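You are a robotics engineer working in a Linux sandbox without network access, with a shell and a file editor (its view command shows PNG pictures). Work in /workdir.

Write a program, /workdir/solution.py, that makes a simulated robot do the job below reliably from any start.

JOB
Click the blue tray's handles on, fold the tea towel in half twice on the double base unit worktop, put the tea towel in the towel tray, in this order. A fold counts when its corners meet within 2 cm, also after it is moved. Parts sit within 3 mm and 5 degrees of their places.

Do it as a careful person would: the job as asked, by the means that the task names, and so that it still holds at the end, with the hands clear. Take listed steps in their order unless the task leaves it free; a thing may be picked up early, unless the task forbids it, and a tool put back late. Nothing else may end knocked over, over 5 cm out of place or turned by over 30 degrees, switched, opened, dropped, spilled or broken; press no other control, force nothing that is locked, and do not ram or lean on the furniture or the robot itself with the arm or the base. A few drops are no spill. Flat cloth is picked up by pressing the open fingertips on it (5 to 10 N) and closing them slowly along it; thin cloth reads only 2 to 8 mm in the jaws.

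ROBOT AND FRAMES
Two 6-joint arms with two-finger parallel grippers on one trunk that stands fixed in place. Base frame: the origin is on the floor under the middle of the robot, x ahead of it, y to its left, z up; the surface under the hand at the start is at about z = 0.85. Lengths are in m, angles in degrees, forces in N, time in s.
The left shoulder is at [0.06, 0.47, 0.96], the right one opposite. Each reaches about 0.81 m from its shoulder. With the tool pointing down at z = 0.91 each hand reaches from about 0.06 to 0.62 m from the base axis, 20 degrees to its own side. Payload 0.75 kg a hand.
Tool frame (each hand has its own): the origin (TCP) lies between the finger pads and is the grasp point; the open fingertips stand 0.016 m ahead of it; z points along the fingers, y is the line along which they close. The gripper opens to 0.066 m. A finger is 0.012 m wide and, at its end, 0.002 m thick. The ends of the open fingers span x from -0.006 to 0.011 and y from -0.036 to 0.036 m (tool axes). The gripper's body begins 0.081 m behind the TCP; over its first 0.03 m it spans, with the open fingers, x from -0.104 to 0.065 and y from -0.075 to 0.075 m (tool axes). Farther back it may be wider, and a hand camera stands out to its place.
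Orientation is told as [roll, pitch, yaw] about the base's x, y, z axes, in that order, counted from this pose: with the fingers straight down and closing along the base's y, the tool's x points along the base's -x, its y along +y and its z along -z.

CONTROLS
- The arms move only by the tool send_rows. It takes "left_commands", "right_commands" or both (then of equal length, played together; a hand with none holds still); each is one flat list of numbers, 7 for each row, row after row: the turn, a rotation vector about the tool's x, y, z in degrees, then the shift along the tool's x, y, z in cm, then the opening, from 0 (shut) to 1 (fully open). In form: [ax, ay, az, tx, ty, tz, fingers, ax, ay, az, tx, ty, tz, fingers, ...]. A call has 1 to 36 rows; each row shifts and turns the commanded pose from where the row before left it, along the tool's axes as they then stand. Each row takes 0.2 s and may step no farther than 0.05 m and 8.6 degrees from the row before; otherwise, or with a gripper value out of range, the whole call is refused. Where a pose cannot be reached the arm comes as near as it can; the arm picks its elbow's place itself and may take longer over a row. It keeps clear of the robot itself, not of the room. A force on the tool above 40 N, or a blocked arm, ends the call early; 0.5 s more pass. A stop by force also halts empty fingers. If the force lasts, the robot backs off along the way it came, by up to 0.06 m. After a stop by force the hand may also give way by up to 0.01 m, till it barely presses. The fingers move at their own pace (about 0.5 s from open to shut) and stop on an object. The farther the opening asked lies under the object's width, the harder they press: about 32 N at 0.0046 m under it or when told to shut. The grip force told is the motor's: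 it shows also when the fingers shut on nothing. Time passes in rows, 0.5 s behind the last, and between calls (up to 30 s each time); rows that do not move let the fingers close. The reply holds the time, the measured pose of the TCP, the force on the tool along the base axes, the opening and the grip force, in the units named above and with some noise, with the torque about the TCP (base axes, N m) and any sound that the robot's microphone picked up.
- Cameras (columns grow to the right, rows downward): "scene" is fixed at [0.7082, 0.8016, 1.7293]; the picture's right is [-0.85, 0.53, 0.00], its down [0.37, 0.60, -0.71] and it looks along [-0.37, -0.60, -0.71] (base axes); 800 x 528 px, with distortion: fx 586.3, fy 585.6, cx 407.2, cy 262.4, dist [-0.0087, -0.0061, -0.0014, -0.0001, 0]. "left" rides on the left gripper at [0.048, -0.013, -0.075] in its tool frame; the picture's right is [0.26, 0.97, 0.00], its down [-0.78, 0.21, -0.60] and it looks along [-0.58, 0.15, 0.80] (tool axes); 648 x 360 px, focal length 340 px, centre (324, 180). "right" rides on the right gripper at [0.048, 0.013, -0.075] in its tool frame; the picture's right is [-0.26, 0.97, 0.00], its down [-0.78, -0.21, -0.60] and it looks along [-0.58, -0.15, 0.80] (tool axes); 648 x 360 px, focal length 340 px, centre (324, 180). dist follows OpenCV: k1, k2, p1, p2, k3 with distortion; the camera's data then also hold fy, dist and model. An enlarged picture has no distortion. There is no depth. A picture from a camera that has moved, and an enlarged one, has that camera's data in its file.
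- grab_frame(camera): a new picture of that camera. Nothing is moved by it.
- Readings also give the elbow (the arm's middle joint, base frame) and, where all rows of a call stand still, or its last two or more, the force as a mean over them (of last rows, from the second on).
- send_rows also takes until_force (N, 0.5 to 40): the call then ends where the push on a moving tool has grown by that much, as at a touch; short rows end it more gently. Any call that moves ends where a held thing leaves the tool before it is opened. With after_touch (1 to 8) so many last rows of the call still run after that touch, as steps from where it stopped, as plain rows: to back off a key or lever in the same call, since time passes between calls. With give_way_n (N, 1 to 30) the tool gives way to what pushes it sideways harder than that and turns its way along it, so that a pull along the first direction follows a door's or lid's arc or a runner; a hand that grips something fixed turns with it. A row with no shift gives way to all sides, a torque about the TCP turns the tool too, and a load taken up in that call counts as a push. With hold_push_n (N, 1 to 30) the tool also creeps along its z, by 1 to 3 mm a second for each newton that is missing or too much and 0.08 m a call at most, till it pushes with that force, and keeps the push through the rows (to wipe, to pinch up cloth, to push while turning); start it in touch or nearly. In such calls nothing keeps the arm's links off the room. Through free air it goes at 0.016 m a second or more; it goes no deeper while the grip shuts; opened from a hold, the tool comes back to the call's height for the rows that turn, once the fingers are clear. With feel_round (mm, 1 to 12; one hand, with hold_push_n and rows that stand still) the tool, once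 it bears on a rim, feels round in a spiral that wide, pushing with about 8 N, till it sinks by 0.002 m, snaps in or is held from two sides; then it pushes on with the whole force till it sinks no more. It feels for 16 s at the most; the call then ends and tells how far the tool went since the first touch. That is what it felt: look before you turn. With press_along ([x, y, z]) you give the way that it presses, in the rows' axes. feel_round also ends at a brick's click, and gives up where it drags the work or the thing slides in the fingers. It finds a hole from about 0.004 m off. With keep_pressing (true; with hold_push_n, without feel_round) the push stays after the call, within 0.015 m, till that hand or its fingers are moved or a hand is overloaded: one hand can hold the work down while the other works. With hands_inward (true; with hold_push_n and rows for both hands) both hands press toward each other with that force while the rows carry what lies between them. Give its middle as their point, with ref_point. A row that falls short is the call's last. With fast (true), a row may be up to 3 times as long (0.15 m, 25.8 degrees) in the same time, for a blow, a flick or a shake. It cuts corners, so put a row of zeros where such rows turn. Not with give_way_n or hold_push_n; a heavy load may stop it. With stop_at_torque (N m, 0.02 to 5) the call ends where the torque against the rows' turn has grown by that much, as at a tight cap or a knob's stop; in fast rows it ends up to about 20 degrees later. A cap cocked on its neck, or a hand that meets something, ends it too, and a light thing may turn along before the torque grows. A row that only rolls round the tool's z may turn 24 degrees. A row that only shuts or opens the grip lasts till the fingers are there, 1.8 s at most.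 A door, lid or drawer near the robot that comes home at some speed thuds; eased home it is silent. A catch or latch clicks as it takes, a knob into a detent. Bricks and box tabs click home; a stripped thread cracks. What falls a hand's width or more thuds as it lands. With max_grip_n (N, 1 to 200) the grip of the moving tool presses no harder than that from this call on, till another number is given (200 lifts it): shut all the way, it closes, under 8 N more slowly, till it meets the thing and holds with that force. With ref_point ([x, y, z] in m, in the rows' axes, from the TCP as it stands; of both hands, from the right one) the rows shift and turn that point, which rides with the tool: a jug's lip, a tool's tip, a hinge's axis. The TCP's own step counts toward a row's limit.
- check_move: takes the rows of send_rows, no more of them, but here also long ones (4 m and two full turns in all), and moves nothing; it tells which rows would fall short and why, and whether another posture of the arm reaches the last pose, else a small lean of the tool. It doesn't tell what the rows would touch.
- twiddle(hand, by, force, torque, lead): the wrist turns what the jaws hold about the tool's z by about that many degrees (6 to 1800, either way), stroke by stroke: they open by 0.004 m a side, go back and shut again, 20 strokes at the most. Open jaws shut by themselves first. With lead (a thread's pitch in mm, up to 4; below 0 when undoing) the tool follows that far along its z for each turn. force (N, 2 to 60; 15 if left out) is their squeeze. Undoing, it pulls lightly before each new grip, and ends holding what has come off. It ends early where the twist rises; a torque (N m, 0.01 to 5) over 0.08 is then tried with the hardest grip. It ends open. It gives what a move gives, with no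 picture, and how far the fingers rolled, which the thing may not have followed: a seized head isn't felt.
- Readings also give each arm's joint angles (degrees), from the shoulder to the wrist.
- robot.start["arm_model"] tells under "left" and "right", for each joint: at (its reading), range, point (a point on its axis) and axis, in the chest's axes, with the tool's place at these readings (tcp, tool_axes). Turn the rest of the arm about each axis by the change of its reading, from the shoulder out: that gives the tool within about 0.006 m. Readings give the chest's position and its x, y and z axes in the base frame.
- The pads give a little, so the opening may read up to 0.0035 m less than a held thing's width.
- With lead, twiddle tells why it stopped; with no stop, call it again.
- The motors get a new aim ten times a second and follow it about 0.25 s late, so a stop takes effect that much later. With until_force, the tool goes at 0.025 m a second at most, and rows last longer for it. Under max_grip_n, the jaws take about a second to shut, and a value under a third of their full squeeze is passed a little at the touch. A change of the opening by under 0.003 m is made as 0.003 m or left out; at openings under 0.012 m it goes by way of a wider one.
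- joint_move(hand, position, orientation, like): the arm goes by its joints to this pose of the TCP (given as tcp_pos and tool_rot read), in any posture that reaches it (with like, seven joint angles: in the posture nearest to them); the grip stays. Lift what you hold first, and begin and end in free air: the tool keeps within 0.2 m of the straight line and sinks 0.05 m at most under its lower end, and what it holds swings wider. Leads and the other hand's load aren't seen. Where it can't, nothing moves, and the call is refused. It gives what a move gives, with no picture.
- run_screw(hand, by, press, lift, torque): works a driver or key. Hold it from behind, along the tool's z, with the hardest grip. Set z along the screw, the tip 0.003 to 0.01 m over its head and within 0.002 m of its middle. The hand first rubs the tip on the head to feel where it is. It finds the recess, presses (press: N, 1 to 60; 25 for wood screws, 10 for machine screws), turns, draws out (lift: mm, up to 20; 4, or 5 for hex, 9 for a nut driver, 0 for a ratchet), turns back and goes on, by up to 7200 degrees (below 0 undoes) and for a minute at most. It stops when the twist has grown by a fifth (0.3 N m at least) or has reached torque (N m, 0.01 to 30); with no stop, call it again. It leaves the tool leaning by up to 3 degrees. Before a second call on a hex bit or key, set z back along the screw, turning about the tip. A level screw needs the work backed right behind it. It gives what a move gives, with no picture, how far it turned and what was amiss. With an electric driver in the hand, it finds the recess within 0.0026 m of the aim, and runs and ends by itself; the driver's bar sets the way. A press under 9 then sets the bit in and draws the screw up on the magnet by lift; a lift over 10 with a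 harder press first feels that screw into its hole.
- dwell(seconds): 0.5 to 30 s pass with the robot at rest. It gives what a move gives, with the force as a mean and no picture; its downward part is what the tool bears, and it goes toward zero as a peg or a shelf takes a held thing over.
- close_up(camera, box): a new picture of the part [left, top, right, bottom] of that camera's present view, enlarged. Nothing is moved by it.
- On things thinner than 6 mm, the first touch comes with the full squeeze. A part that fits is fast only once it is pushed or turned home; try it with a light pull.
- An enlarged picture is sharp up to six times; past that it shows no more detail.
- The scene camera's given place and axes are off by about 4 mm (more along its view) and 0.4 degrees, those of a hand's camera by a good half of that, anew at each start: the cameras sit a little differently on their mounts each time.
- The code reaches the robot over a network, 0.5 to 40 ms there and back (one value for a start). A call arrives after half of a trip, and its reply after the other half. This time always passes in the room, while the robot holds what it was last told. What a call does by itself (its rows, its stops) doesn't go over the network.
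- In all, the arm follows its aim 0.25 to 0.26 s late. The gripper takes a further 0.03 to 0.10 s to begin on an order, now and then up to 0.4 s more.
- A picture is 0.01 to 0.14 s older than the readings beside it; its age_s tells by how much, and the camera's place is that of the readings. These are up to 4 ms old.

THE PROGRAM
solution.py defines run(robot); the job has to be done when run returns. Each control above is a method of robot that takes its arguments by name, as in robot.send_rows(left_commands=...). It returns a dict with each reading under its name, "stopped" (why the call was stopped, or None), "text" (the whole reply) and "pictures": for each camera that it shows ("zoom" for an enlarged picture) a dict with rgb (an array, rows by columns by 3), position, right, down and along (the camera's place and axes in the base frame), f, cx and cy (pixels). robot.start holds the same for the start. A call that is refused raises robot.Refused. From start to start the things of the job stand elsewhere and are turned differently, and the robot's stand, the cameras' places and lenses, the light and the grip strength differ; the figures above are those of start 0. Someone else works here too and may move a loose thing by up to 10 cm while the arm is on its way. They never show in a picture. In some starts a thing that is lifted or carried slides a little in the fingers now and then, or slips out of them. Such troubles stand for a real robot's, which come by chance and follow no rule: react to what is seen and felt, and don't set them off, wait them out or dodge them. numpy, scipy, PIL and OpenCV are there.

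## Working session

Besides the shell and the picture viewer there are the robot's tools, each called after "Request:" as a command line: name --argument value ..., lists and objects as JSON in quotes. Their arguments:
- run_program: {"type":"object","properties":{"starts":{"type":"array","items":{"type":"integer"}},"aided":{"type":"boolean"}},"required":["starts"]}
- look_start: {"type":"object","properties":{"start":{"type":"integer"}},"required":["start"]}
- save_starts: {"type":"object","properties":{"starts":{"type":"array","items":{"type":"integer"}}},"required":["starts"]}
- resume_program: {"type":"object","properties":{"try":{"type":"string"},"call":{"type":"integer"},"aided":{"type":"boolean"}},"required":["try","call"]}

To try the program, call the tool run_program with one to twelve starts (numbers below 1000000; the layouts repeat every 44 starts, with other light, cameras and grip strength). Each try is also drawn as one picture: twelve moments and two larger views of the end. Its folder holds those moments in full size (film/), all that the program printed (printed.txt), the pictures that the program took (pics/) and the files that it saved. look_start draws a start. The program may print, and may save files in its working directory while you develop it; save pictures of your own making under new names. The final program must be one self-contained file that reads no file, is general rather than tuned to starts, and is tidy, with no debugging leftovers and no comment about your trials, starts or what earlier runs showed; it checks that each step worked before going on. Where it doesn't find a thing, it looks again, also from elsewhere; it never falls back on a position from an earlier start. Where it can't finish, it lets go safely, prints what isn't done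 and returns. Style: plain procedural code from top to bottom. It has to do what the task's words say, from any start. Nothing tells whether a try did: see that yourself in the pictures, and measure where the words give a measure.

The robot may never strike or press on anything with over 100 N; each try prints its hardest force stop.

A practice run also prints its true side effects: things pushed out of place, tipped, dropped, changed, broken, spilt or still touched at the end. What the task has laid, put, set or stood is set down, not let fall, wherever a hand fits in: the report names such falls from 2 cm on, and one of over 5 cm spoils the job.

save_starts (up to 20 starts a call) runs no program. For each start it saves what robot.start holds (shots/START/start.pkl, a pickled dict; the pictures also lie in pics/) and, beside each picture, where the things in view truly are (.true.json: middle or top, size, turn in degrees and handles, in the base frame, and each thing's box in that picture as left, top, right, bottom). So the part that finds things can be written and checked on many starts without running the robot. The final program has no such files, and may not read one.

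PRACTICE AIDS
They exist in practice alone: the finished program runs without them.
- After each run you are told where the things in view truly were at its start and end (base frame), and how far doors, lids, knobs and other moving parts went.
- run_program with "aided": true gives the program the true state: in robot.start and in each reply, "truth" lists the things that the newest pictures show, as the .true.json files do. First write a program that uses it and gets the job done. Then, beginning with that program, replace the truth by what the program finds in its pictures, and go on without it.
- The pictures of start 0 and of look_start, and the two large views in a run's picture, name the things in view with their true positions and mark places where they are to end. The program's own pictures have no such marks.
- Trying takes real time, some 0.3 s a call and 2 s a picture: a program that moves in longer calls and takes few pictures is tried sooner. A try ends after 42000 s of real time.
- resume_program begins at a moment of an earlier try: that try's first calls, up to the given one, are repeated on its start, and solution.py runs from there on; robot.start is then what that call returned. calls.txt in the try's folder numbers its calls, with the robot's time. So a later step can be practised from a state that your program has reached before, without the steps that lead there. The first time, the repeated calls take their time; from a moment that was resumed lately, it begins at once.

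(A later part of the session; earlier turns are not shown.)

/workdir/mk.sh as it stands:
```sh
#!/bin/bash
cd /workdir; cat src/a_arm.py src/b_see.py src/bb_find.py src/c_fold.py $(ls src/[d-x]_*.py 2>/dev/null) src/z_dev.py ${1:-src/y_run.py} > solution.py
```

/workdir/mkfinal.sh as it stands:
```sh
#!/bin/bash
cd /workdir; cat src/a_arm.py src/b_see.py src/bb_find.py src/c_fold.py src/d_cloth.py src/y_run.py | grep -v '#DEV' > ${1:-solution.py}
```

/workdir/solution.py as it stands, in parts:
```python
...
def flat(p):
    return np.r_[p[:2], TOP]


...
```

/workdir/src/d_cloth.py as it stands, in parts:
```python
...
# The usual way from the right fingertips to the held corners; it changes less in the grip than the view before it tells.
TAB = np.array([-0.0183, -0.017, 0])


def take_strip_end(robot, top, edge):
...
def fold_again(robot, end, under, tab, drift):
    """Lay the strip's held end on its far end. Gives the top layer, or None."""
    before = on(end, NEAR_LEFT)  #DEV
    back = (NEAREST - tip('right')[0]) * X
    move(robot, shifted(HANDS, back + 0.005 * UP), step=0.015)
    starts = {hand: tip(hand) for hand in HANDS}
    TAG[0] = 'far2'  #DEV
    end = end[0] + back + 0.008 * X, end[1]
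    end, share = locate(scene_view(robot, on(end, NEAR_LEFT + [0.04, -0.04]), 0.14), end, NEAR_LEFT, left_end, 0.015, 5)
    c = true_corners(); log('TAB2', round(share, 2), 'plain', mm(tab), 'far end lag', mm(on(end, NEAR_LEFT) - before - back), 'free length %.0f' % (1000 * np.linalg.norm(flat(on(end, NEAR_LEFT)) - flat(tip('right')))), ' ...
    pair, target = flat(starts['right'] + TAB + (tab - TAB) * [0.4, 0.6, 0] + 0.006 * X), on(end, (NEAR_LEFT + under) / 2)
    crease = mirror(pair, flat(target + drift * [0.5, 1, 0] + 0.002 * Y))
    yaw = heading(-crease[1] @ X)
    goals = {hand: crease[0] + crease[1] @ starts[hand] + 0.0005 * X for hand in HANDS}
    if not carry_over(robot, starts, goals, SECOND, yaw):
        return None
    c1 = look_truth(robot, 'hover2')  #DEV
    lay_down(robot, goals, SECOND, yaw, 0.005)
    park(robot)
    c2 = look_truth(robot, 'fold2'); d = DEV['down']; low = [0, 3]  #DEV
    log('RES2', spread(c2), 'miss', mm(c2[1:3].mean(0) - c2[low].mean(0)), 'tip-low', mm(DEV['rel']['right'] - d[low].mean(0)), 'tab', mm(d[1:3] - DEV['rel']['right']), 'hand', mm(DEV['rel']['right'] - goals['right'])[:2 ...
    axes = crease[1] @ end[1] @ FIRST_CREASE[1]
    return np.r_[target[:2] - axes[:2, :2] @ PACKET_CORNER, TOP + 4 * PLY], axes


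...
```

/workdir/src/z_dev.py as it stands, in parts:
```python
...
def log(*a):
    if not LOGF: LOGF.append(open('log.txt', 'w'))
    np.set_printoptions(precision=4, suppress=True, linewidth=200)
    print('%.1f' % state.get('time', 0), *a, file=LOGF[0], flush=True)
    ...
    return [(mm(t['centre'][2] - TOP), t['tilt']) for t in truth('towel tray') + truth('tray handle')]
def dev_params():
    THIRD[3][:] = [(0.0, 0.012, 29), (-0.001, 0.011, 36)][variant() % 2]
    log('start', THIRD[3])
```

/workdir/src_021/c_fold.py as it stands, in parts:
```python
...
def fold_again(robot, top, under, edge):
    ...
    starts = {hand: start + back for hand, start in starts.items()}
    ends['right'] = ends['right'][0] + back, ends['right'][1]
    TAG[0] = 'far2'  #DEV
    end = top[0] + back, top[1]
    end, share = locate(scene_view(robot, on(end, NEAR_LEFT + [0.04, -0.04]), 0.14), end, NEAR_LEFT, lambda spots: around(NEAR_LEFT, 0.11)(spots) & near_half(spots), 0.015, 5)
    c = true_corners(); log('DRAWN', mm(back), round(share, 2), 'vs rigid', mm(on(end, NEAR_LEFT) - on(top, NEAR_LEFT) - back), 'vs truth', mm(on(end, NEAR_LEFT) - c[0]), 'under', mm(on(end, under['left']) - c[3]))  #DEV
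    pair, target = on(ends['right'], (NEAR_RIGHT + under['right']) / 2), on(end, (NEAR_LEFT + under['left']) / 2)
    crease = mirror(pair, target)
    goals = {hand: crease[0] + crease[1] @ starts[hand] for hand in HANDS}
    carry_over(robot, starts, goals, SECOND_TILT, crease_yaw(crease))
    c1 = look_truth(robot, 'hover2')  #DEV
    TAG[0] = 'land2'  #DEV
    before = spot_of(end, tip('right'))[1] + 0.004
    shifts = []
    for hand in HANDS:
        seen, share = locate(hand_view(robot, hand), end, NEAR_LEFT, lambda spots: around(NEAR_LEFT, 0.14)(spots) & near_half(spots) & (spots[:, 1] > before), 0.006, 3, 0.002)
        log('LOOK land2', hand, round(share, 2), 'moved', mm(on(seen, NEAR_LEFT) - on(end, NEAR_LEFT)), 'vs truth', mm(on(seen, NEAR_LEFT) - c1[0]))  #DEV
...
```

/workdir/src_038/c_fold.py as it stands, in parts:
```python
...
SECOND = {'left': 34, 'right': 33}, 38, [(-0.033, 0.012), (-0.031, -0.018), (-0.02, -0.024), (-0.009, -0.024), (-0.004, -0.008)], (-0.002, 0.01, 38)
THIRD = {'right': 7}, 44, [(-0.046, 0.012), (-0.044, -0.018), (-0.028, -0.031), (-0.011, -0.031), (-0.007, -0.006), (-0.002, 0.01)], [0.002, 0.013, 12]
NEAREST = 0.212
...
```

```bash
cd /workdir; cat src/y_run.py src/a_arm.py
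```

```text
# ---------------------------------------------------------------- the job

def work(robot, undone):
    """Do the steps in their order, striking each from the list once it is done."""
    park(robot)
    towel, edge = get_bearings(robot)
    if towel is None:
        return
    if fit_handles(robot) == 2:
        undone.remove('clicking the handles on')
    park(robot)
    tray = find_tray(robot)[0]
    if tray is None:
        return

    top = None
    for _ in range(2):
        towel, view, ends = take_near_edge(robot, towel, tray, edge)
        top = ends and fold_once(robot, towel, view, ends)
        if top or not ends:
            break
        let_go(robot)
    top, met = check_strip(robot, top) if top else (None, False)
    if top is None:
        return
    if met:
        undone.remove('the first fold')

    packet = None
    for _ in range(2):
        held = take_strip_end(robot, top, edge)
        packet = held and fold_again(robot, *held)
        if packet or not held:
            break
        let_go(robot)
        top = find_layer(robot, held[0], STRIP_MIDDLE, near_half, 0.24)[0]
        if top is None:
            return
    packet, met = check_packet(robot, packet) if packet else (None, False)
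    if packet is None:
        return
    if met:
        undone.remove('the second fold')

    for _ in range(2):
        tray = find_tray(robot, tray)[0] or tray
        packet = take_packet(robot, packet, tray, edge)
        if packet is None:
            return
        if lay_in_tray(robot, tray):
            undone.remove('putting the towel in the tray')
            return
        let_go(robot)


def run(robot):
    undone = ['clicking the handles on', 'the first fold', 'the second fold', 'putting the towel in the tray']
    begin(robot)
    dev_params()  #DEV
    try:
        work(robot, undone)
    except robot.Refused as refusal:
        print('A call was refused:', refusal)
    if undone:
        let_go(robot)
        print('Not done:', ', '.join(undone))
    log('UNDONE', undone)  #DEV
import re

import cv2
import numpy as np
from scipy.interpolate import CubicSpline
from scipy.ndimage import map_coordinates
from scipy.optimize import least_squares
from scipy.spatial.transform import Rotation as Rot

HANDS = ('left', 'right')
SIDE = {'left': 1, 'right': -1}
TOP = 0.85
X, Y, UP = np.eye(3)
DOWN = np.diag([-1., 1., -1.])
TIP = np.array([0.004, 0., 0.0155])
FINGER_EDGE = 0.0085
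JAW = 0.066
SHOULDER = {'left': np.array([0.06, 0.47, 0.96]), 'right': np.array([0.06, -0.47, 0.96])}
REACH = 0.575
MOVING = [0, 1, 3, 4, 5, 6]
STIFF = np.array([200., 330., 250., 60., 80., 20.])
FRICTION = np.radians([0.18, 0.42, 0.38, 0.18, 0.22, 0.28])
# How far the joints' zeros, the arm's foot and the tool may be from what the readings assume.
DOUBT = np.r_[np.radians([1, 0.8, 0.8, 2.2, 1.5, 2]), 0.012, 0.012, 0.003, 0.001, 0.001, 0.004, 0.005, 0.005, 0.005]

state, aim, wanted, opening, drag, droop, flaws, mount = {}, {}, {}, {}, {}, {}, {}, {}
heard = []


# ---------------------------------------------------------------- geometry

def turn(axis, degrees):
    return Rot.from_rotvec(np.asarray(axis, float) * np.radians(degrees)).as_matrix()


def angle(A, B):
    return np.degrees(Rot.from_matrix(A.T @ B).magnitude())


def unit(v):
    v = v * [1, 1, 0]
    return v / np.linalg.norm(v)


def flat(p):
    return np.r_[p[:2], TOP]


def heading(v):
    return np.degrees(np.arctan2(v[1], v[0]))


def way(degrees):
    return turn(UP, degrees)[:, 0]


def wrap(degrees, period=360):
    return (degrees + period / 2) % period - period / 2


def lean(yaw, tilt):
    """Tool axes with level jaws, the fingers tilted from straight down toward the heading yaw."""
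    return turn(UP, yaw) @ turn(Y, -tilt) @ DOWN


def twist(start, end):
    return np.r_[end[0] - start[0], Rot.from_matrix(end[1] @ start[1].T).as_rotvec()]


def twisted(start, by):
    return start[0] + by[:3], Rot.from_rotvec(by[3:]).as_matrix() @ start[1]


def within(frame, inner):
    return frame[0] + frame[1] @ inner[0], frame[1] @ inner[1]


def relative(frame, outer):
    return frame[1].T @ (outer[0] - frame[0]), frame[1].T @ outer[1]


def inverse(frame):
    return relative(frame, (np.zeros(3), np.eye(3)))


def at_tip(point, R):
    return np.asarray(point, float) - R @ TIP, R


# ---------------------------------------------------------------- arms

def begin(robot):
    state.update(robot.start)
    for hand in HANDS:
        drag[hand], droop[hand], flaws[hand] = np.zeros(6), np.zeros(6), np.zeros(len(DOUBT))
        aim[hand] = wanted[hand] = reading(hand)
        opening[hand] = min(1., width(hand) / JAW + 0.01)
        mount[hand] = relative(reading(hand), eye(state['pictures'][hand]))


def width(hand):
    return state[hand + '_grip_width']


def joints(hand):
    return np.array(state[hand + '_joint angles'], float)


def reading(hand):
    return np.array(state[hand + '_tcp_pos']), Rot.from_euler('xyz', state[hand + '_tool_rot'], degrees=True).as_matrix() @ DOWN


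def forward(hand, q):
    """The tool's pose as it would be read at these joint angles, and the Jacobian."""
    model = state['arm_model'][hand]
    R, t, axes = np.eye(3), np.zeros(3), []
    for a, p, q0, qi in zip(np.array(model['axis']), np.array(model['point']), model['at'], q):
        if a.any():
            a = a / np.linalg.norm(a)
            axes.append((R @ a, R @ p + t))
            Ri = turn(a, qi - q0)
            t, R = t + R @ (p - Ri @ p), R @ Ri
    P = R @ model['tcp'] + t
    J = np.array([np.r_[np.cross(a, P - p), a] for a, p in axes]).T
    return (P + state['chest position'], R @ np.array(model['tool_axes']).T), J


def effects(read, J):
    """How each of the arm's flaws shifts and turns the tool."""
    return np.hstack([J, np.eye(6, 3), np.kron(np.eye(2), read[1])])


def pose(hand):
    """Where the tool truly is."""
    return twisted(reading(hand), effects(*forward(hand, joints(hand))) @ flaws[hand])


def tip(hand):
    p, R = pose(hand)
    return p + R @ TIP


def reaching(hand, point, R):
    """The pose with the fingertips at the point, leaning outward as far as the arm's length asks."""
    shoulder = SHOULDER[hand] + flaws[hand][6:9]
    axis = unit(np.cross(point - shoulder, UP))
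    leaning = Rot.from_rotvec(np.outer(np.radians(np.arange(0, 60, 0.25)), axis)).as_matrix() @ R
    fits = np.linalg.norm(point - (0.216 + flaws[hand][11]) * leaning[:, :, 2] - shoulder, axis=1) < REACH
    return at_tip(point, leaning[fits.argmax() if fits.any() else -1])


def follow(hand, q, goal):
    """The joint angles near q that truly put the tool at the goal, with the pose read there and the Jacobian."""
    q, weight = q.copy(), np.array([1, 1, 1, 0.2, 0.2, 0.2])
    for _ in range(30):
        read, J = forward(hand, q)
        miss, A = twist(twisted(read, effects(read, J) @ flaws[hand]), goal) * weight, J * weight[:, None]
        if np.linalg.norm(miss) < 3e-5:
            break
        step = np.linalg.solve(A.T @ A + 1e-4 * np.eye(6), A.T @ miss)
        q[MOVING] += np.degrees(step * min(1, 0.3 / np.abs(step).max()))
    return q, read, J


def pressed(hand, goal, force):
    """The goal that makes the soft arm press with this force."""
    J = forward(hand, joints(hand))[1]
    return twisted(goal, (J / STIFF) @ J[:3].T @ force)


def send(robot, aims, **options):
    """aims: for each hand one (place, axes, opening) a row. Gives the rows left behind one that fell short, else None."""
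    count = max(len(path) for path in aims.values())
    for first in range(0, count, 36):
        rows = {}
        for hand, path in aims.items():
            rows[hand + '_commands'] = numbers = []
            for i in range(first, min(count, first + 36)):
                p, R, g = path[min(i, len(path) - 1)]
                shift, spin = relative(aim[hand], (p, R))
                numbers += [float(v) for v in np.r_[Rot.from_matrix(spin).as_rotvec(degrees=True), shift * 100, g]]
                aim[hand], opening[hand] = (p, R), g
        state.update(robot.send_rows(**rows, **options))
        heard.extend(re.findall(r'heard: (.*)', state['text']))
        if 'heard' in state['text']: log('   SOUND', extra())  #DEV
        short = re.search(r'out of reach.*?row (\d+)', state['text'])
        if short or state['stopped']:
            log('   STOP', state['stopped'], '|', extra())  #DEV
            for hand in aims:
                aim[hand] = reading(hand)
            return count - first - int(short.group(1)) if short else 0
    return None


def rows_for(start, end, step, swing):
    return int(np.ceil(max(np.linalg.norm(end[0] - start[0]) / step, angle(start[1], end[1]) / swing, 1) - 1e-6))


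def between(start, end, count):
    by = twist(start, end)
    return [(*twisted(start, by * s), start[2] + (end[2] - start[2]) * s) for s in np.arange(1, count + 1) / count]


def led(hand, path, start):
    """The aims that take the hand along the path, leading by the joints' friction and the arm's droop."""
    q, last, aims = follow(hand, joints(hand), start)[0], aim[hand], []
    for p, R, g in path:
        before = q
        q, read, J = follow(hand, q, (p, R))
        drag[hand] = np.clip(drag[hand] + (q - before)[MOVING] / 0.1, -1, 1)
        ahead = twisted(read, droop[hand] + J @ (FRICTION * drag[hand]))
        aims += between((*last, g), (*ahead, g), rows_for(last, ahead, 0.049, 8.5))
        last = ahead
    return aims


def play(robot, paths, touching=False, **options):
    """Take the hands along their paths, going on past rows that fall short. Tells whether they got to the end."""
    for _ in range(5):
        left = send(robot, {hand: led(hand, path, wanted[hand] if touching else pose(hand)) for hand, path in paths.items()}, **options)
        for hand, path in paths.items():
            wanted[hand] = path[-1][:2] if left is None else pose(hand)
            if left is None and not touching:
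                droop[hand] = twist(reading(hand), aim[hand]) - forward(hand, joints(hand))[1] @ (FRICTION * drag[hand])
        if not left:
            return left is None
        paths = {hand: path[-left:] for hand, path in paths.items()}
    return False


def move(robot, *legs, step=0.036, **options):
    """Each leg gives, by hand, (place, axes) or (place, axes, opening); the hands go together."""
    hands = [hand for hand in HANDS if any(hand in leg for leg in legs)]
    paths = {hand: [(*wanted[hand], opening[hand])] for hand in hands}
    for leg in legs:
        ends = {hand: (*leg[hand], paths[hand][-1][2])[:3] if hand in leg else paths[hand][-1] for hand in hands}
        count = max(rows_for(paths[hand][-1], ends[hand], step, 6.8) for hand in hands)
        for hand in hands:
            paths[hand] += between(paths[hand][-1], ends[hand], count)
    return play(robot, {hand: path[1:] for hand, path in paths.items()}, **options)


def jaws(robot, hands, gap, rows=3, **options):
    send(robot, {hand: [(*aim[hand], gap / JAW)] * rows for hand in hands}, **options)


def shifted(hands, by):
    return {hand: reaching(hand, wanted[hand][0] + wanted[hand][1] @ TIP + by, wanted[hand][1]) for hand in hands}


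def park(robot):
    """Raise both hands and draw them back out of the scene camera's view of the work."""
    high = {hand: reaching(hand, np.r_[tip(hand)[:2], max(tip(hand)[2], TOP + 0.17)], wanted[hand][1]) for hand in HANDS}
    move(robot, high, {'left': at_tip([0.2, 0.27, 1.08], lean(-50, 0)), 'right': at_tip([0.2, -0.65, 1.06], lean(-50, 0))})


def let_go(robot):
    """Set down on the worktop whatever the hands hold, and take them away."""
    for hand in HANDS:
        aim[hand], wanted[hand] = reading(hand), pose(hand)
    holding = [hand for hand in HANDS if opening[hand] < 0.1 and width(hand) > 0.0006]
    if holding:
        move(robot, shifted(holding, max(0, 0.34 - tip(holding[0])[0]) * (X + 0.3 * UP)))
        move(robot, shifted(holding, (TOP + 0.012 - tip(holding[0])[2]) * UP), until_force=8)
        jaws(robot, holding, 0.03)
    park(robot)
```

```bash
cd /workdir; cp -r src src_039; python - <<'E'
import re
p='src/d_cloth.py'; s=open(p).read()
s=s.replace("""TAB = np.array([-0.0183, -0.017, 0])
""","""TAB = np.array([-0.0183, -0.017, 0])
SECOND_LEAD = np.array([-0.0018, -0.0015, 0])
""")
s=s.replace("flat(target + drift * [0.5, 1, 0] + 0.002 * Y)","flat(target + drift * [0.5, 1, 0] + SECOND_LEAD)")
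s=s.replace("crease[1] @ starts[hand] + 0.0005 * X for","crease[1] @ starts[hand] for")
open(p,'w').write(s)
p='src/c_fold.py'; s=open(p).read()
s=s.replace("[0.002, 0.013, 12]","(0., 0.012, 32)")
open(p,'w').write(s)
p='src/z_dev.py'; s=open(p).read()
s=s[:s.index("def dev_params():")]+"def dev_params():\n    log('start', THIRD[3])\n"
open(p,'w').write(s)
E
diff -r src src_039; ./mk.sh; python -m py_compile solution.py; cat src/b_see.py src/bb_find.py
```

```text
diff -r src/c_fold.py src_039/c_fold.py
10c10
< THIRD = {'right': 7}, 44, [(-0.046, 0.012), (-0.044, -0.018), (-0.028, -0.031), (-0.011, -0.031), (-0.007, -0.006), (-0.002, 0.01)], (0., 0.012, 32)
---
> THIRD = {'right': 7}, 44, [(-0.046, 0.012), (-0.044, -0.018), (-0.028, -0.031), (-0.011, -0.031), (-0.007, -0.006), (-0.002, 0.01)], [0.002, 0.013, 12]
diff -r src/d_cloth.py src_039/d_cloth.py
218d217
< SECOND_LEAD = np.array([-0.0018, -0.0015, 0])
262c261
<     crease = mirror(pair, flat(target + drift * [0.5, 1, 0] + SECOND_LEAD))
---
>     crease = mirror(pair, flat(target + drift * [0.5, 1, 0] + 0.002 * Y))
264c263
<     goals = {hand: crease[0] + crease[1] @ starts[hand] for hand in HANDS}
---
>     goals = {hand: crease[0] + crease[1] @ starts[hand] + 0.0005 * X for hand in HANDS}
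diff -r src/z_dev.py src_039/z_dev.py
55a56
>     THIRD[3][:] = [(0.0, 0.012, 29), (-0.001, 0.011, 36)][variant() % 2]


# ---------------------------------------------------------------- pictures

def eye(picture):
    return np.array(picture['position']), Rot.from_matrix(np.transpose([picture['right'], picture['down'], picture['along']])).as_matrix()


def project(picture, points, camera):
    d = (np.asarray(points) - camera[0]) @ camera[1]
    return d[..., :2] / np.maximum(d[..., 2:], 1e-3) * picture['f'] + [picture['cx'] - 0.5, picture['cy'] - 0.5]


def rays(picture, pixels):
    return np.c_[(pixels + 0.5 - [picture['cx'], picture['cy']]) / picture['f'], np.ones(len(pixels))]


def hand_view(robot, hand):
    reply = robot.grab_frame(camera=hand)
    keep(TAG[0], reply, hand)  #DEV
    return reply['pictures'][hand], within(pose(hand), mount[hand])


def scene_view(robot, middle, radius):
    """An enlarged picture of what lies within the radius."""
    whole = robot.start['pictures']['scene']
    height, breadth = whole['rgb'].shape[:2]
    ring = project(whole, [flat(middle) + radius * way(a) + z * UP for a in range(0, 360, 30) for z in (0, 0.04)], eye(whole))
    box = np.clip([ring.min(0), ring.max(0)], [[0, 0], [40, 40]], [[breadth - 40, height - 40], [breadth, height]])
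    reply = robot.close_up(camera='scene', box=[int(v) for v in box.ravel()])
    keep(TAG[0], reply, 'zoom')  #DEV
    return reply['pictures']['zoom'], eye(reply['pictures']['zoom'])


def view_from_above(robot, hand, middle):
    yaw = heading(middle - SHOULDER[hand])
    move(robot, {hand: reaching(hand, flat(middle) - 0.17 * way(yaw) + 0.21 * UP, lean(yaw, -12))})
    return hand_view(robot, hand)


def colours(picture):
    """How blue each pixel is beside the picture's white, and how light."""
    rgb = cv2.GaussianBlur(picture['rgb'].astype(np.float32), (0, 0), 0.8)
    blue, light = (rgb[..., 2] - rgb[..., 0]) / (rgb[..., 2] + rgb[..., 0] + 30), rgb.max(2)
    pale = (light > 60) & (np.abs(blue) < 0.15)
    return blue - (np.median(blue[pale]) if pale.any() else 0), light


def finger_mount(hand, pictures):
    """The hand camera's pose on the tool, corrected by where it sees the open fingertips."""
    light = cv2.GaussianBlur(np.max([picture['rgb'].max(2) for picture in pictures], 0), (0, 0), 0.7)
    (place, axes), ends, seen = mount[hand], [], []
    for y, pointing in ((-SIDE[hand] * JAW / 2, [SIDE[hand], -1]), (SIDE[hand] * JAW / 2, [-0.2 * SIDE[hand], -1])):
        ends.append([FINGER_EDGE, y, TIP[2]])
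        left, top = np.int32(project(pictures[0], ends[-1], mount[hand])) - 45
        window = light[top:top + 90, left:left + 90]
        dark = np.argwhere(window <= np.mean(np.percentile(window, [5, 60])))[:, ::-1]
        seen.append(dark[np.argsort(dark @ pointing)[-2:]].mean(0) + [left, top])
    fit = least_squares(lambda shift: np.r_[(project(pictures[0], ends, (place + shift / 1000, axes)) - seen).ravel(), shift / 4], np.zeros(3))
    return (place + fit.x / 1000, axes) if fit.cost < 25 else (place, axes)


# ---------------------------------------------------------------- seeing the towel
# A layer is the pose of the towel's flat cut, mirrored where the cloth is folded over.
# In the cut, x runs from the near to the far edge and y from the right to the left edge.

NEAR_LEFT, NEAR_RIGHT, FAR_RIGHT, FAR_LEFT = CORNERS = np.array([[-0.15, 0.19], [-0.15, -0.1735], [0.15, -0.19], [0.15, 0.1735]])
BOWS = CubicSpline(np.linspace(0, 1, 11), np.transpose([
    [0, 0, 11, 21, 18, 14, 14, 13, 3, -4, 0], [0, 8, 11, 12, 19, 22, 14, 3, 1, 4, 0],
    [0, -7, -12, -12, -10, -10, -14, -18, -16, -9, 0], [0, 1, 3, -1, -8, -14, -12, -6, -1, 0, 0]]) / 1000)
STRIPES = [(u - 0.0152, u + 0.0152, 0, 1) for u in (0.087, 0.147, 0.856, 0.916)] + [(0, 1, v - 0.0075, v + 0.0075) for v in (0.093, 0.911)]
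GRAIN, SPAN = 0.0005, 0.3
PLY = 0.002
MIDDLE, STRIP_MIDDLE = np.zeros(2), np.array([-0.1, 0])


def cloth(u, v):
    """The cut's point at u (0 left to 1 right) and v (0 near to 1 far)."""
    u, v = np.broadcast_arrays(u, v)
    plain = np.stack([(1 - u) * (1 - v), u * (1 - v), u * v, (1 - u) * v], -1) @ CORNERS
    return plain + np.stack([(1 - v) * BOWS(u)[..., 0] + v * BOWS(u)[..., 1], (1 - u) * BOWS(v)[..., 2] + u * BOWS(v)[..., 3]], -1)


def border(u0, u1, v0, v1):
    u, v = np.linspace(u0, u1, 40), np.linspace(v0, v1, 40)
    return np.vstack([cloth(u, v0), cloth(u1, v), cloth(u[::-1], v1), cloth(u0, v[::-1])])


def stripe_map():
    """For each spot of the cut its distance from the blue stripes, below 0 within them."""
    size = int(2 * SPAN / GRAIN)
    blue = np.zeros((size, size), np.uint8)
    for stripe in STRIPES:
        cv2.fillPoly(blue, [np.int32(np.round((border(*stripe)[:, ::-1] + SPAN) / GRAIN * 16))], 1, shift=4)
    signed = cv2.distanceTransform(1 - blue, cv2.DIST_L2, 5) - cv2.distanceTransform(blue, cv2.DIST_L2, 5)
    return cv2.GaussianBlur(signed, (0, 0), 1) * GRAIN


PATTERN = stripe_map()


def off_stripes(spots, order=1):
    return map_coordinates(PATTERN, np.moveaxis((spots + SPAN) / GRAIN, -1, 0), order=order, mode='nearest')


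def on(layer, spots):
    """Where spots of the cut lie in the room."""
    return layer[0] + np.asarray(spots) @ layer[1][:, :2].T


def spot_of(layer, point):
    return (point - layer[0]) @ layer[1][:, :2]


def stripe_marks(picture):
    """Pixels within blue, pixels that are pale, and pixels on a border of blue to pale with the way that it runs."""
    blue, light = colours(picture)
    peak = cv2.dilate(blue * (light > 30), np.ones((9, 9)))
    level = np.minimum(peak / 2, 0.16)
    is_blue = np.uint8((blue > level) & (peak > 0.11) & (light > 30))
    pale = np.uint8((blue < 0.07) & (light > 48)) > is_blue
    ring = np.ones((3, 3), np.uint8)
    rim = (is_blue > cv2.erode(is_blue, ring)) & (cv2.dilate(np.uint8(pale), ring, iterations=3) > 0) & (cv2.dilate(np.uint8(light < 40), ring, iterations=2) == 0)
    rows, columns = np.nonzero(rim)
    slope = np.stack(np.gradient(blue)[::-1], -1)[rows, columns]
    steep = np.maximum(np.linalg.norm(slope, axis=1, keepdims=True), 0.005)
    edge = np.c_[columns, rows] - slope / steep * np.clip((blue - level)[rows, columns, None] / steep, -1, 1)
    return np.argwhere(is_blue)[:, ::-1], np.argwhere(pale[::2, ::2])[:, ::-1] * 2, np.c_[edge, slope[:, ::-1] * [-1, 1] / steep]


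def match_stripes(picture, camera, layer, pivot, shown, spread):
    """Shift and turn the camera about the pivot, by about the spread, till the stripes fit the layer.

    shown tells which spots of the cut to go by. Gives the camera's pose and the share of the stripes' borders that fits."""
    riding = relative((pivot, np.eye(3)), camera)

    def moved(change):
        return within(twisted((pivot, np.eye(3)), change * spread), riding)

    def spots(pixels, change):
        p, R = relative(layer, moved(change))
        d = rays(picture, pixels[:, :2]) @ R.T
        return p[:2] + d[:, :2] * (p[2] / np.maximum(-d[:, 2], 0.02))[:, None]

    def pick(pixels, change, margin, count):
        at = spots(pixels, change)
        pixels = pixels[shown(at) & (np.abs(at) < CORNERS.max(0) + 0.025 + margin).all(1)]
        return pixels[::len(pixels) // count + 1]

    blue, pale, edge = stripe_marks(picture)
    wide = 2.5 * spread[0]
    blue, pale = pick(blue, np.zeros(6), wide / 2, 400), pick(pale, np.zeros(6), wide / 2, 700)
    if len(blue) < 30 or len(pale) < 30:
        return camera, 0.
    grid = np.linspace(-2.5, 2.5, 2 * int(wide / 0.004) + 3)
    shifts = np.stack(np.meshgrid(grid, grid), -1).reshape(-1, 2)
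    slid = (shifts * spread[:2] @ layer[1][:2, :2])[:, None]
    guesses = []
    for rise in (-1.4, -0.7, 0, 0.7, 1.4) if spread[2] > 0.0025 else (0,):
        for spin in np.linspace(-2, 2, 2 * int(spread[5] / 0.02) + 3):
            change = np.array([0, 0, rise, 0, 0, spin])
            cost = np.clip(off_stripes(spots(blue, change) + slid, 0) / 0.006, 0, 1).mean(1)
            cost += 3 * np.clip(-off_stripes(spots(pale, change) + slid, 0) / 0.003, 0, 1).mean(1)
            cost += 0.01 * ((shifts ** 2).sum(1) + change @ change)
            guesses.append((cost.min(), np.r_[shifts[cost.argmin()], change[2:]]))
    best = (-np.inf, camera, 0.)
    for _, change in sorted(guesses, key=lambda guess: guess[0])[:3]:
        for tolerance in (4, 2, 1):
            marks = pick(edge, change, 0, 700)
            if len(marks) < 40:
                break
            blur = 0.0008 + 2 * np.linalg.norm(spots(marks[:, :2] + [0, 1], change) - spots(marks, change), axis=1)
            run = spots(marks[:, :2] + marks[:, 2:], change) - spots(marks, change)
            outward = run[:, ::-1] * [1, -1] * np.linalg.det(layer[1]) / (np.linalg.norm(run, axis=1, keepdims=True) + 1e-9)

            def off(change):
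                return (off_stripes(spots(marks, change) + 0.0025 * outward) - 0.0025) / blur

            def misfit(change):
                miss = off(change) / tolerance
                return np.r_[np.sign(miss) * np.sqrt(np.log1p(miss ** 2) * 100 / len(marks)), change]

            change = least_squares(misfit, change, max_nfev=25).x
        else:
            share = np.mean(np.abs(off(change)) < 1.5)
            merit = share - 0.01 * change @ change - 3 * np.mean(off_stripes(spots(pale, change)) < -0.002)
            best = max(best, (merit, moved(change), share), key=lambda fit: fit[0])
    return best[1:]


def locate(view, layer, focus, shown, shift, spin, height=0.):
    """The layer, moved to where the view shows its stripes, and the share of them that fits."""
    picture, camera = view
    spread = np.array([shift, shift, height + 1e-5, 8 * height + 1e-5, 8 * height + 1e-5, np.radians(spin)])
    fitted, share = match_stripes(picture, camera, layer, on(layer, focus), shown, spread)
    seen = within(camera, relative(fitted, layer))
    axes = turn(UP, heading(seen[1][:, 0]) - heading(layer[1][:, 0])) @ layer[1]
    dev_draw(picture, fitted, layer, shown, share)  #DEV
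    return (on(seen, focus) - axes[:, :2] @ focus, axes), share


def around(focus, radius):
    return lambda spots: np.linalg.norm(spots - focus, axis=1) < radius


def everywhere(spots):
    return np.ones(len(spots), bool)


def near_half(spots):
    return spots[:, 0] < -0.02


def far_part(spots):
    return spots[:, 0] > -0.05


def left_end(spots):
    return around(NEAR_LEFT, 0.11)(spots) & near_half(spots)


def right_end(spots):
    return (spots[:, 1] < -0.06) & near_half(spots)


def top_quarter(spots):
    return (spots[:, 0] > 0.02) & (spots[:, 1] < -0.03)


# ---------------------------------------------------------------- finding things
# A thing's shape is a list of convex parts, each given by its corners; its origin is the middle of its foot.

def block(xs, ys, zs):
    return np.array([[x, y, z] for x in xs for y in ys for z in zs])


def tray_shape():
    corners = [[i * (0.1062 + 0.0115 * np.cos(t)), j * (0.0935 + 0.0115 * np.sin(t)), z]
               for i in (1, -1) for j in (1, -1) for t in np.linspace(0, np.pi / 2, 4) for z in (0.001, 0.0396)]
    ledge = block([0.1157, 0.1377], [-0.03, 0.03], [0.0285, LEDGE])
    tongue = np.vstack([block([0.1252, 0.1308], [-0.02, 0.02], [LEDGE, 0.049]), block([0.1267, 0.1293], [-0.0185, 0.0185], [TONGUE_TOP])])
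    return [np.array(corners)] + [part * [side, 1, 1] for side in (1, -1) for part in (ledge, tongue)]


def handle_shape():
    bend = [(0.0117 + 0.0093 * np.cos(t), 0.0329 + 0.0093 * np.sin(t), t) for t in np.linspace(0, np.pi / 2, 3)]
    half = [(0.021, 0.016, 0)] + bend
    t = np.linspace(0, 2 * np.pi, 12, endpoint=False)
    rings = [[0, y, z] + 0.0046 * np.c_[np.sin(t), np.cos(t) * np.cos(a), np.cos(t) * np.sin(a)]
             for y, z, a in half + [(-y, z, np.pi - a) for y, z, a in half[::-1]]]
    return [block([-0.01, 0.01], [-0.0265, 0.0265], [0, 0.016])] + [np.vstack(pair) for pair in zip(rings, rings[1:])]


def stripe_pieces():
    pieces = []
    for u0, u1, v0, v1 in STRIPES:
        u, v = (np.linspace(a, b, 11 if b - a == 1 else 2) for a, b in ((u0, u1), (v0, v1)))
        pieces += [cloth(*np.meshgrid(u[i:i + 2], v[j:j + 2])).reshape(4, 2) for i in range(len(u) - 1) for j in range(len(v) - 1)]
    return pieces


FLOOR, LEDGE, TONGUE_TOP, TONGUE_OUT = 0.004, 0.04, 0.052, 0.128
TRAY, HANDLE = tray_shape(), handle_shape()
CELL = 0.002
FINGER_ROW = 85


def shadow(points, place):
    """The spots of the worktop that the points hide from a camera at the place."""
    return place[:2] + (points - place)[:, :2] * (place[2] - TOP) / np.maximum(place[2] - points[:, 2:], 0.005)


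def placed(shape, frame):
    return [frame[0] + part @ frame[1].T for part in shape]


def from_above(view, values, middle, radius):
    """The picture's values on a grid of the worktop: rows go along x, columns along y."""
    steps = np.arange(-round(radius / CELL), round(radius / CELL) + 1) * CELL
    pixels = project(view[0], flat(middle) + np.stack(np.meshgrid(steps, steps, [0], indexing='ij'), -1)[:, :, 0], view[1])
    return cv2.remap(np.float32(values), np.float32(pixels), None, cv2.INTER_LINEAR)


def drawn(view, parts, middle, radius):
    """The cells of such a grid that the parts cover."""
    half = round(radius / CELL)
    cover = np.zeros((2 * half + 1,) * 2, np.float32)
    for part in parts:
        cells = (shadow(part, view[1][0]) - middle[:2])[:, ::-1] / CELL + half
        cv2.fillConvexPoly(cover, cv2.convexHull(np.int32(cells * 16)), 1, shift=4)
    return cover


def search(view, evidence, shape, size, middle, yaws):
    """The pose at which the shape covers the most evidence."""
    found = []
    for yaw in yaws:
        cover = drawn(view, placed(shape, (middle, turn(UP, yaw))), middle, size)
        score = cv2.filter2D(evidence, -1, cover, borderType=cv2.BORDER_CONSTANT)
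        cell = np.array(np.unravel_index(score.argmax(), score.shape))
        found.append((score.max(), (middle + np.r_[cell - len(score) // 2, 0] * CELL, turn(UP, yaw))))
    return max(found, key=lambda one: one[0])[1]


def outline(shape, frame, place, step):
    """Points of the shape's outline as seen from the place, and the way that it runs at each, in the shape's axes."""
    hulls, points, runs, owners = [], [], [], []
    for owner, part in enumerate(shape):
        spots = np.float32(shadow(frame[0] + part @ frame[1].T, place))
        order = cv2.convexHull(spots, returnPoints=False)[:, 0]
        hulls.append(spots[order])
        for a, b in zip(part[order], np.roll(part[order], -1, 0)):
            count = round(np.linalg.norm(b - a) / step)
            points += [a + (b - a) * (i + 0.5) / count for i in range(count)]
            runs += [b - a] * count
            owners += [owner] * count
    points, runs = np.array(points), np.array(runs)
    spots, free = shadow(frame[0] + points @ frame[1].T, place), np.ones(len(points), bool)
    for owner, hull in enumerate(hulls):
        side, off = np.roll(hull, -1, 0) - hull, spots[:, None] - hull
        free &= ((side[:, 0] * off[..., 1] - side[:, 1] * off[..., 0]).min(1) <= 0) | (np.array(owners) == owner)
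    return points[free], runs[free]


def evened(picture):
    """The picture's colours, scaled so that the deep blue in it is of a set lightness."""
    rgb = cv2.GaussianBlur(np.float32(picture['rgb']), (0, 0), 0.7)
    deep = rgb[..., 2][rgb[..., 2] > 2 * rgb[..., 0] + 12]
    return rgb * 130 / np.median(deep) if len(deep) > 500 else rgb


def borders(rgb, pixels, normals, reach, blue_inside):
    """How far along each outward normal the nearest border between deep blue and grey lies, or nan."""
    steps = np.arange(-reach - 3, reach + 3.1, 0.5)
    lines = cv2.remap(rgb, np.float32(pixels[:, None] + steps[:, None] * normals[:, None]), None, cv2.INTER_LINEAR, borderMode=cv2.BORDER_REPLICATE)
    blue = (lines[..., 2] - lines[..., 0]) / (lines[..., 2] + lines[..., 0] + 25)
    inner, outer = np.s_[:, :-12], np.s_[:, 12:]
    deep, grey = (inner, outer) if blue_inside else (outer, inner)
    change = np.linalg.norm(lines[:, 2:] - lines[:, :-2], axis=2)
    before, here, after = change[:, 4:-6], change[:, 5:-5], change[:, 6:-4]
    no_finger = (lines.max(2)[grey] > 45) | (pixels[:, 1:] < FINGER_ROW)
    fits = (blue[deep] > 0.25) & (blue[deep] - blue[grey] > 0.14) & no_finger & (here >= before) & (here > after) & (here > 5)
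    merit = fits * np.sqrt(here) * np.exp(-0.5 * (steps[6:-6] / reach) ** 2)
    offsets = steps[6:-6] + 0.25 * (before - after) / np.minimum(before - 2 * here + after, -1e-6)
    return np.where(fits.any(1), offsets[np.arange(len(pixels)), merit.argmax(1)], np.nan)


def fit_outline(view, shape, frame, spread, pivot=np.zeros(3)):
    """Shift and turn the frame about its pivot, by about the spread, till the shape's outline fits the picture.

    Gives the frame and the share of the outline in view that fits."""
    picture, camera = view
    rgb = evened(picture)
    scale = picture['f'] / np.linalg.norm(frame[0] + frame[1] @ pivot - camera[0])

    def moved(change):
        R = Rot.from_rotvec(change[3:] * spread[3:]).as_matrix()
        return within(frame, (change[:3] * spread[:3] + pivot - R @ pivot, R))

    def seen(points, change):
        return project(picture, placed([points], moved(change))[0], camera)

    change = np.zeros(6)
    for reach in np.geomspace(max(4, 2.5 * spread[:3].max() * scale), 3, 6).round():
        points, runs = outline(shape, moved(change), camera[0], 0.003 if shape is TRAY else 0.0015)
        pixels = seen(points, change)
        inside = ((pixels > 4) & (pixels < np.array(rgb.shape[1::-1]) - 5)).all(1)
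        if shape is TRAY:
            inside &= points[:, 2] > 0.025  # lower down, the steel mirrors the blue
        if inside.sum() < 15:
            return frame, 0.
        points, pixels = points[inside], pixels[inside]
        normals = (seen(points + 0.01 * runs[inside], change) - pixels)[:, ::-1] * [-1, 1]
        normals /= np.linalg.norm(normals, axis=1, keepdims=True) + 1e-12
        offsets = borders(rgb, pixels, normals, reach, shape is TRAY)
        found = np.isfinite(offsets)

        def off(change):
            return (((seen(points, change) - pixels) * normals).sum(1) - offsets)[found]

        def misfit(change):
            miss = off(change) / max(0.7, reach / 5)
            return np.r_[np.sign(miss) * np.sqrt(np.log1p(miss ** 2) * 0.5), change]

        change = least_squares(misfit, change, max_nfev=15).x
    share = np.sum(np.abs(off(change)) < (3 if shape is TRAY else 1.5)) / len(points)
    dev_outline(view, shape, moved(change), (pixels + offsets[:, None] * normals)[found], share)  #DEV
    return moved(change), share


def spread_of(shift, spin, height=1e-6, tilt=1e-4):
    return np.r_[shift, shift, height, np.radians([tilt, tilt, spin])]


def blue_or_grey(view, middle, radius):
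    """From above: 1 where the picture is deep blue, -1 where it is grey, 0 where it is too dark to tell."""
    blue, light = colours(view[0])
    return from_above(view, np.clip((blue - 0.24) / 0.08, -1, 1) * (light > 25), middle, radius)


def spot_layer(view, layer, focus, shown):
    """A rough place for the shown part of the layer, searched for in a wide ring about its last place."""
    blue, light = colours(view[0])
    middle = on(layer, focus)
    stripes = from_above(view, np.clip(blue, 0, 0.3) * (light > 30), middle, 0.42)
    stripes = cv2.morphologyEx(stripes, cv2.MORPH_TOPHAT, np.ones((9, 9)))
    shape = [on(layer, piece) - middle for piece in stripe_pieces() if shown(piece).all()]
    found = search(view, stripes - cv2.GaussianBlur(stripes, (0, 0), 6), shape, 0.25, middle, range(-45, 46, 3))
    return within(found, (layer[0] - middle, layer[1]))


def find_layer(robot, layer, focus, shown, radius):
    """The layer as it lies now and the view that shows it, or two Nones.

    It is looked for where it is expected, then all around, then with the hand cameras."""
    middle, best = on(layer, focus), (0.6, None, None)
    for look in ('here', 'around') + HANDS:
        guess = layer
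        if look != 'here':
            view = scene_view(robot, middle, 0.42) if look == 'around' else view_from_above(robot, look, middle)
            guess = spot_layer(view, layer, focus, shown)
        if look in HANDS:
            park(robot)
        else:
            view = scene_view(robot, on(guess, focus), radius)
        seen, share = locate(view, guess, focus, shown, 0.01, 5)
        log('   find', look, round(share, 2), mm(on(seen, focus) - middle))  #DEV
        if np.linalg.norm(on(seen, focus) - on(guess, focus)) < 0.02:
            best = max(best, (share, seen, view), key=lambda fit: fit[0])
        if best[0] > (0.72 if look == 'here' else 0.65):
            break
    return best[1:]


def still_there(robot, layer, focus, shown):
    seen, share = locate(scene_view(robot, on(layer, focus), 0.25), layer, focus, shown, 0.004, 1.5)
    log('   still', round(share, 2), mm(on(seen, focus) - on(layer, focus)))  #DEV
    return share > 0.5 and np.linalg.norm(on(seen, focus) - on(layer, focus)) < 0.008


def tray_in(robot, last, view=None):
    """The tray as this view or else the scene camera shows it, and the view; or two Nones. In doubt, it is where it was last seen."""
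    def merit(fit):
        tray, share = fit
        blue = blue_or_grey(view, tray[0], 0.2)[drawn(view, placed(TRAY, tray), tray[0], 0.2) > 0].mean()
        return share + blue + (0.15 if last and np.linalg.norm(tray[0] - last[0]) < 0.006 else 0)

    middle, radius = np.array([0.42, -0.3, TOP]), 0.38
    wide = view or scene_view(robot, middle, radius)
    place, axes = search(wide, np.maximum(blue_or_grey(wide, middle, radius), -0.3), TRAY, 0.22, middle, range(0, 180, 4))
    view = view or scene_view(robot, place, 0.2)
    guesses = [(place + shift * unit(place - view[1][0]), turn(UP, spin) @ axes) for spin in (0, 90) for shift in (0, 0.015, 0.03)]
    tray, share = max((fit_outline(view, TRAY, guess, spread_of(0.006, 3)) for guess in guesses + ([last] if last else [])), key=merit)
    log('   tray', round(share, 2))  #DEV
    return (tray, view) if share > 0.4 else (None, None)


def find_tray(robot, last=None):
    tray, view = tray_in(robot, last)
    for y in (-0.25, -0.45):
        if tray is None:
            tray, view = tray_in(robot, last, view_from_above(robot, 'right', np.array([0.44, y, TOP])))
    return tray, view


def seats(tray):
    return [within(tray, (np.array([side * TONGUE_OUT, 0, LEDGE]), np.eye(3))) for side in (1, -1)]


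def loose_handle(view, tray):
    """A handle that stands in the tray, or None."""
    def cover(shape, frame):
        return drawn(view, placed(shape, frame), tray[0], 0.22)

    inside = cover([block([-0.112, 0.112], [-0.099, 0.099], [LEDGE])], tray) > sum(cover(HANDLE, seat) for seat in seats(tray))
    light = from_above(view, evened(view[0]).max(2), tray[0], 0.22) > 85
    evidence = np.float32(np.where(inside, np.minimum(-blue_or_grey(view, tray[0], 0.22), light), -0.5))
    for _ in range(3):
        handle, share = fit_outline(view, HANDLE, search(view, evidence, HANDLE, 0.08, tray[0] + FLOOR * UP, range(0, 180, 6)), spread_of(0.003, 5))
        log('   handle', round(share, 2))  #DEV
        if share > 0.45:
            return handle
        evidence[cover(HANDLE, handle) > 0] = -1
    return None
```

```bash
cd /workdir; grep -n "SECOND_LEAD\|^THIRD" solution.py; ls -d runs/* tries/* 2>/dev/null | tail -3; ls | head -100; cat st3.py dec.py
```

```text
760:THIRD = {'right': 7}, 44, [(-0.046, 0.012), (-0.044, -0.018), (-0.028, -0.031), (-0.011, -0.031), (-0.007, -0.006), (-0.002, 0.01)], (0., 0.012, 32)
1225:SECOND_LEAD = np.array([-0.0018, -0.0015, 0])
1269:    crease = mirror(pair, flat(target + drift * [0.5, 1, 0] + SECOND_LEAD))
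runs/039_start940
runs/039_start959
runs/039_start964
__pycache__
cal1.py
cal2.py
cal3.pkl
cal3.py
cal4.py
cal5.py
clr.py
dec.py
dev.py
dry.py
dry2.py
endv.py
ex.sh
exp.py
exp016.py
exp2.py
exph.py
f-01_start.jpg
fing.py
fr.py
fr2.py
fr3.py
head.py
ik.py
kp.py
lay.py
lg.sh
lib0.py
lib1.py
lib2.py
mk.sh
mkfinal.sh
mkres.sh
mont.py
ov1.py
pics
pj.py
pk.py
pp.txt
rect.py
reg.py
reg2.py
reg3.py
res2.py
res3.py
res4.py
res5.py
res6.py
runs
see2.py
shots
sing.py
solution.py
sp.py
src
src_021
src_022
src_024
src_025
src_028
src_031
src_038
src_039
st1.py
st2.py
st3.py
st4.py
st5.py
start0
stiff.py
summ.py
t_cal.py
t_e2.py
t_e3.py
t_edge.py
t_find.py
t_find2.py
t_h.py
t_h2.py
t_l2.py
t_land.py
t_park.py
t_rep.py
t_tab.py
t_tray.py
t_tray2.py
t_under.py
tab.py
tmpl.py
tmpl2.py
tmpl3.py
v
vis.py
import re,glob,sys,json,pickle,numpy as np
np.set_printoptions(linewidth=220,suppress=True,precision=1)
def arr(s): return np.array(json.loads(s),float)
A=r'(\[[-\d, \[\]]*\])'
def T(k):
    t=[t for t in k['truth'] or [] if t['name']=='tea towel']
    return t[0] if t else None
def pk(t):
    c=np.array(t['own_corners']); d=c.mean(0)[:2]-np.array(t['centre'][:2]); b=np.arctan2(d[1],d[0])
    R=np.array([[np.cos(b),np.sin(b),0],[-np.sin(b),np.cos(b),0],[0,0,1]])
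    return (c-c[3])@R.T*1000
F=[];E=[]
print('%-10s'%'', 'f: along 0 1 2 | shift along 0 1 2 | shift across 0 1 2 | over | tabs held | tabs hang | sink | w | f e')
for d in sorted(sum([glob.glob('runs/%s_*'%a) for a in sys.argv[1:]],[])):
    m,K=pickle.load(open(d+'/kept.pkl','rb'));L=open(d+'/log.txt').read()
    f=[k for k in K if k['tag']=='fold2' and T(k)];e=[k for k in K if k['tag']=='end' and T(k)]
    if not f or not e: continue
    f,e=pk(T(f[0])),pk(T(e[-1]));F.append(f);E.append(e)
    over=arr(re.findall(r'BROUGHT.* over %s'%A,L)[-1]);held=arr(re.search(r'HELD3 max \d+ %s %s'%(A,A),L)[2])
    hang=re.search(r'tabs %s w (\S+)'%A,L);sink=arr(re.findall(r'shut r err %s'%A,L)[-1])
    D=lambda q:np.linalg.norm(q[:,None]-q,axis=2).max()
    fm=lambda v:' '.join('%3.0f'%x for x in v)
    print('%-10s'%d[5:].replace('_start',' '),L.split('\n')[0][-4:],fm(f[:3,0]),'|',fm((e-f)[:3,0]),'|',fm((e-f)[:3,1]),'|',fm(over),'|',fm(-held[:,2]),'|',fm(-arr(hang[1])),'|',fm(sink),'|',hang[2],'| %.1f %.1f'%(D(f),D(e)))
np.savez('/tmp/st3.npz',F=F,E=E)
print('f mean',np.mean(F,0)[:3].tolist(),'\nf sd',np.std(F,0)[:3].round(1).tolist())
import re,glob,sys,json,numpy as np
np.set_printoptions(linewidth=220,suppress=True,precision=1)
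def arr(s): return np.array(json.loads(s),float)
A=r'(\[[-\d, \[\]]*\])'
rows=[];names=[]
for d in sorted(sum([glob.glob('runs/%s_*'%a) for a in sys.argv[1:]],[])):
    L=open(d+'/log.txt').read()
    t=re.search(r'TAB2 ([\d.]+) plain %s far end lag %s free length (\d+) true \(tool\) %s far vs truth %s under %s'%((A,)*5),L)
    r=re.search(r'RES2 .* miss %s tip-low %s tab %s hand %s low moved (\[.*?\]) (\[.*?\]) (\[.*?\]) yaw (\S+)'%((A,)*4),L)
    if not t or not r: continue
    plain,lag,free,true,far,under=arr(t[2]),arr(t[3]),float(t[4]),arr(t[5]),arr(t[6]),arr(t[7])
    miss,tl,tab,hand,m1,m2,m3=[arr(r[i]) for i in range(1,8)];yaw=float(r[8])
    fin=miss[:2]+m3-tl[:2]
    tb=plain[:2].copy(); tb[0]=-18.3+0.4*(tb[0]+18.3)+6
    n=np.array([np.cos(np.radians(yaw/2)),np.sin(np.radians(yaw/2))]); pred=tb-2*n*(n@tb)
    rows.append(np.r_[miss[:2],(far+under)/2,m1,m2+m3,hand,fin-pred,tab.mean(0)[:2],fin-tab.mean(0)[:2],plain[:2],true.mean(0)[[0,2]],lag[:2],yaw,free]);names.append(d[5:])
R=np.array(rows)
cols='mx my ex ey m1x m1y m2x m2y hx hy tex tey dnx dny fallx fally plx ply trx trz lagx lagy yaw free'.split()
print(' '*14,*['%5s'%c for c in cols])
for n,r in zip(names,R): print(n.ljust(14),*['%5.1f'%v for v in r])
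print('mean'.ljust(14),*['%5.1f'%v for v in R.mean(0)]);print('sd'.ljust(14),*['%5.1f'%v for v in R.std(0)])
al=R[:,0]*0.48-R[:,1]*0.88
print('corr along'.ljust(14),*['%5.2f'%np.corrcoef(al,v)[0,1] for v in R.T]); print('along',al.mean(),al.std())
np.save('/tmp/dec.npy',R)
```

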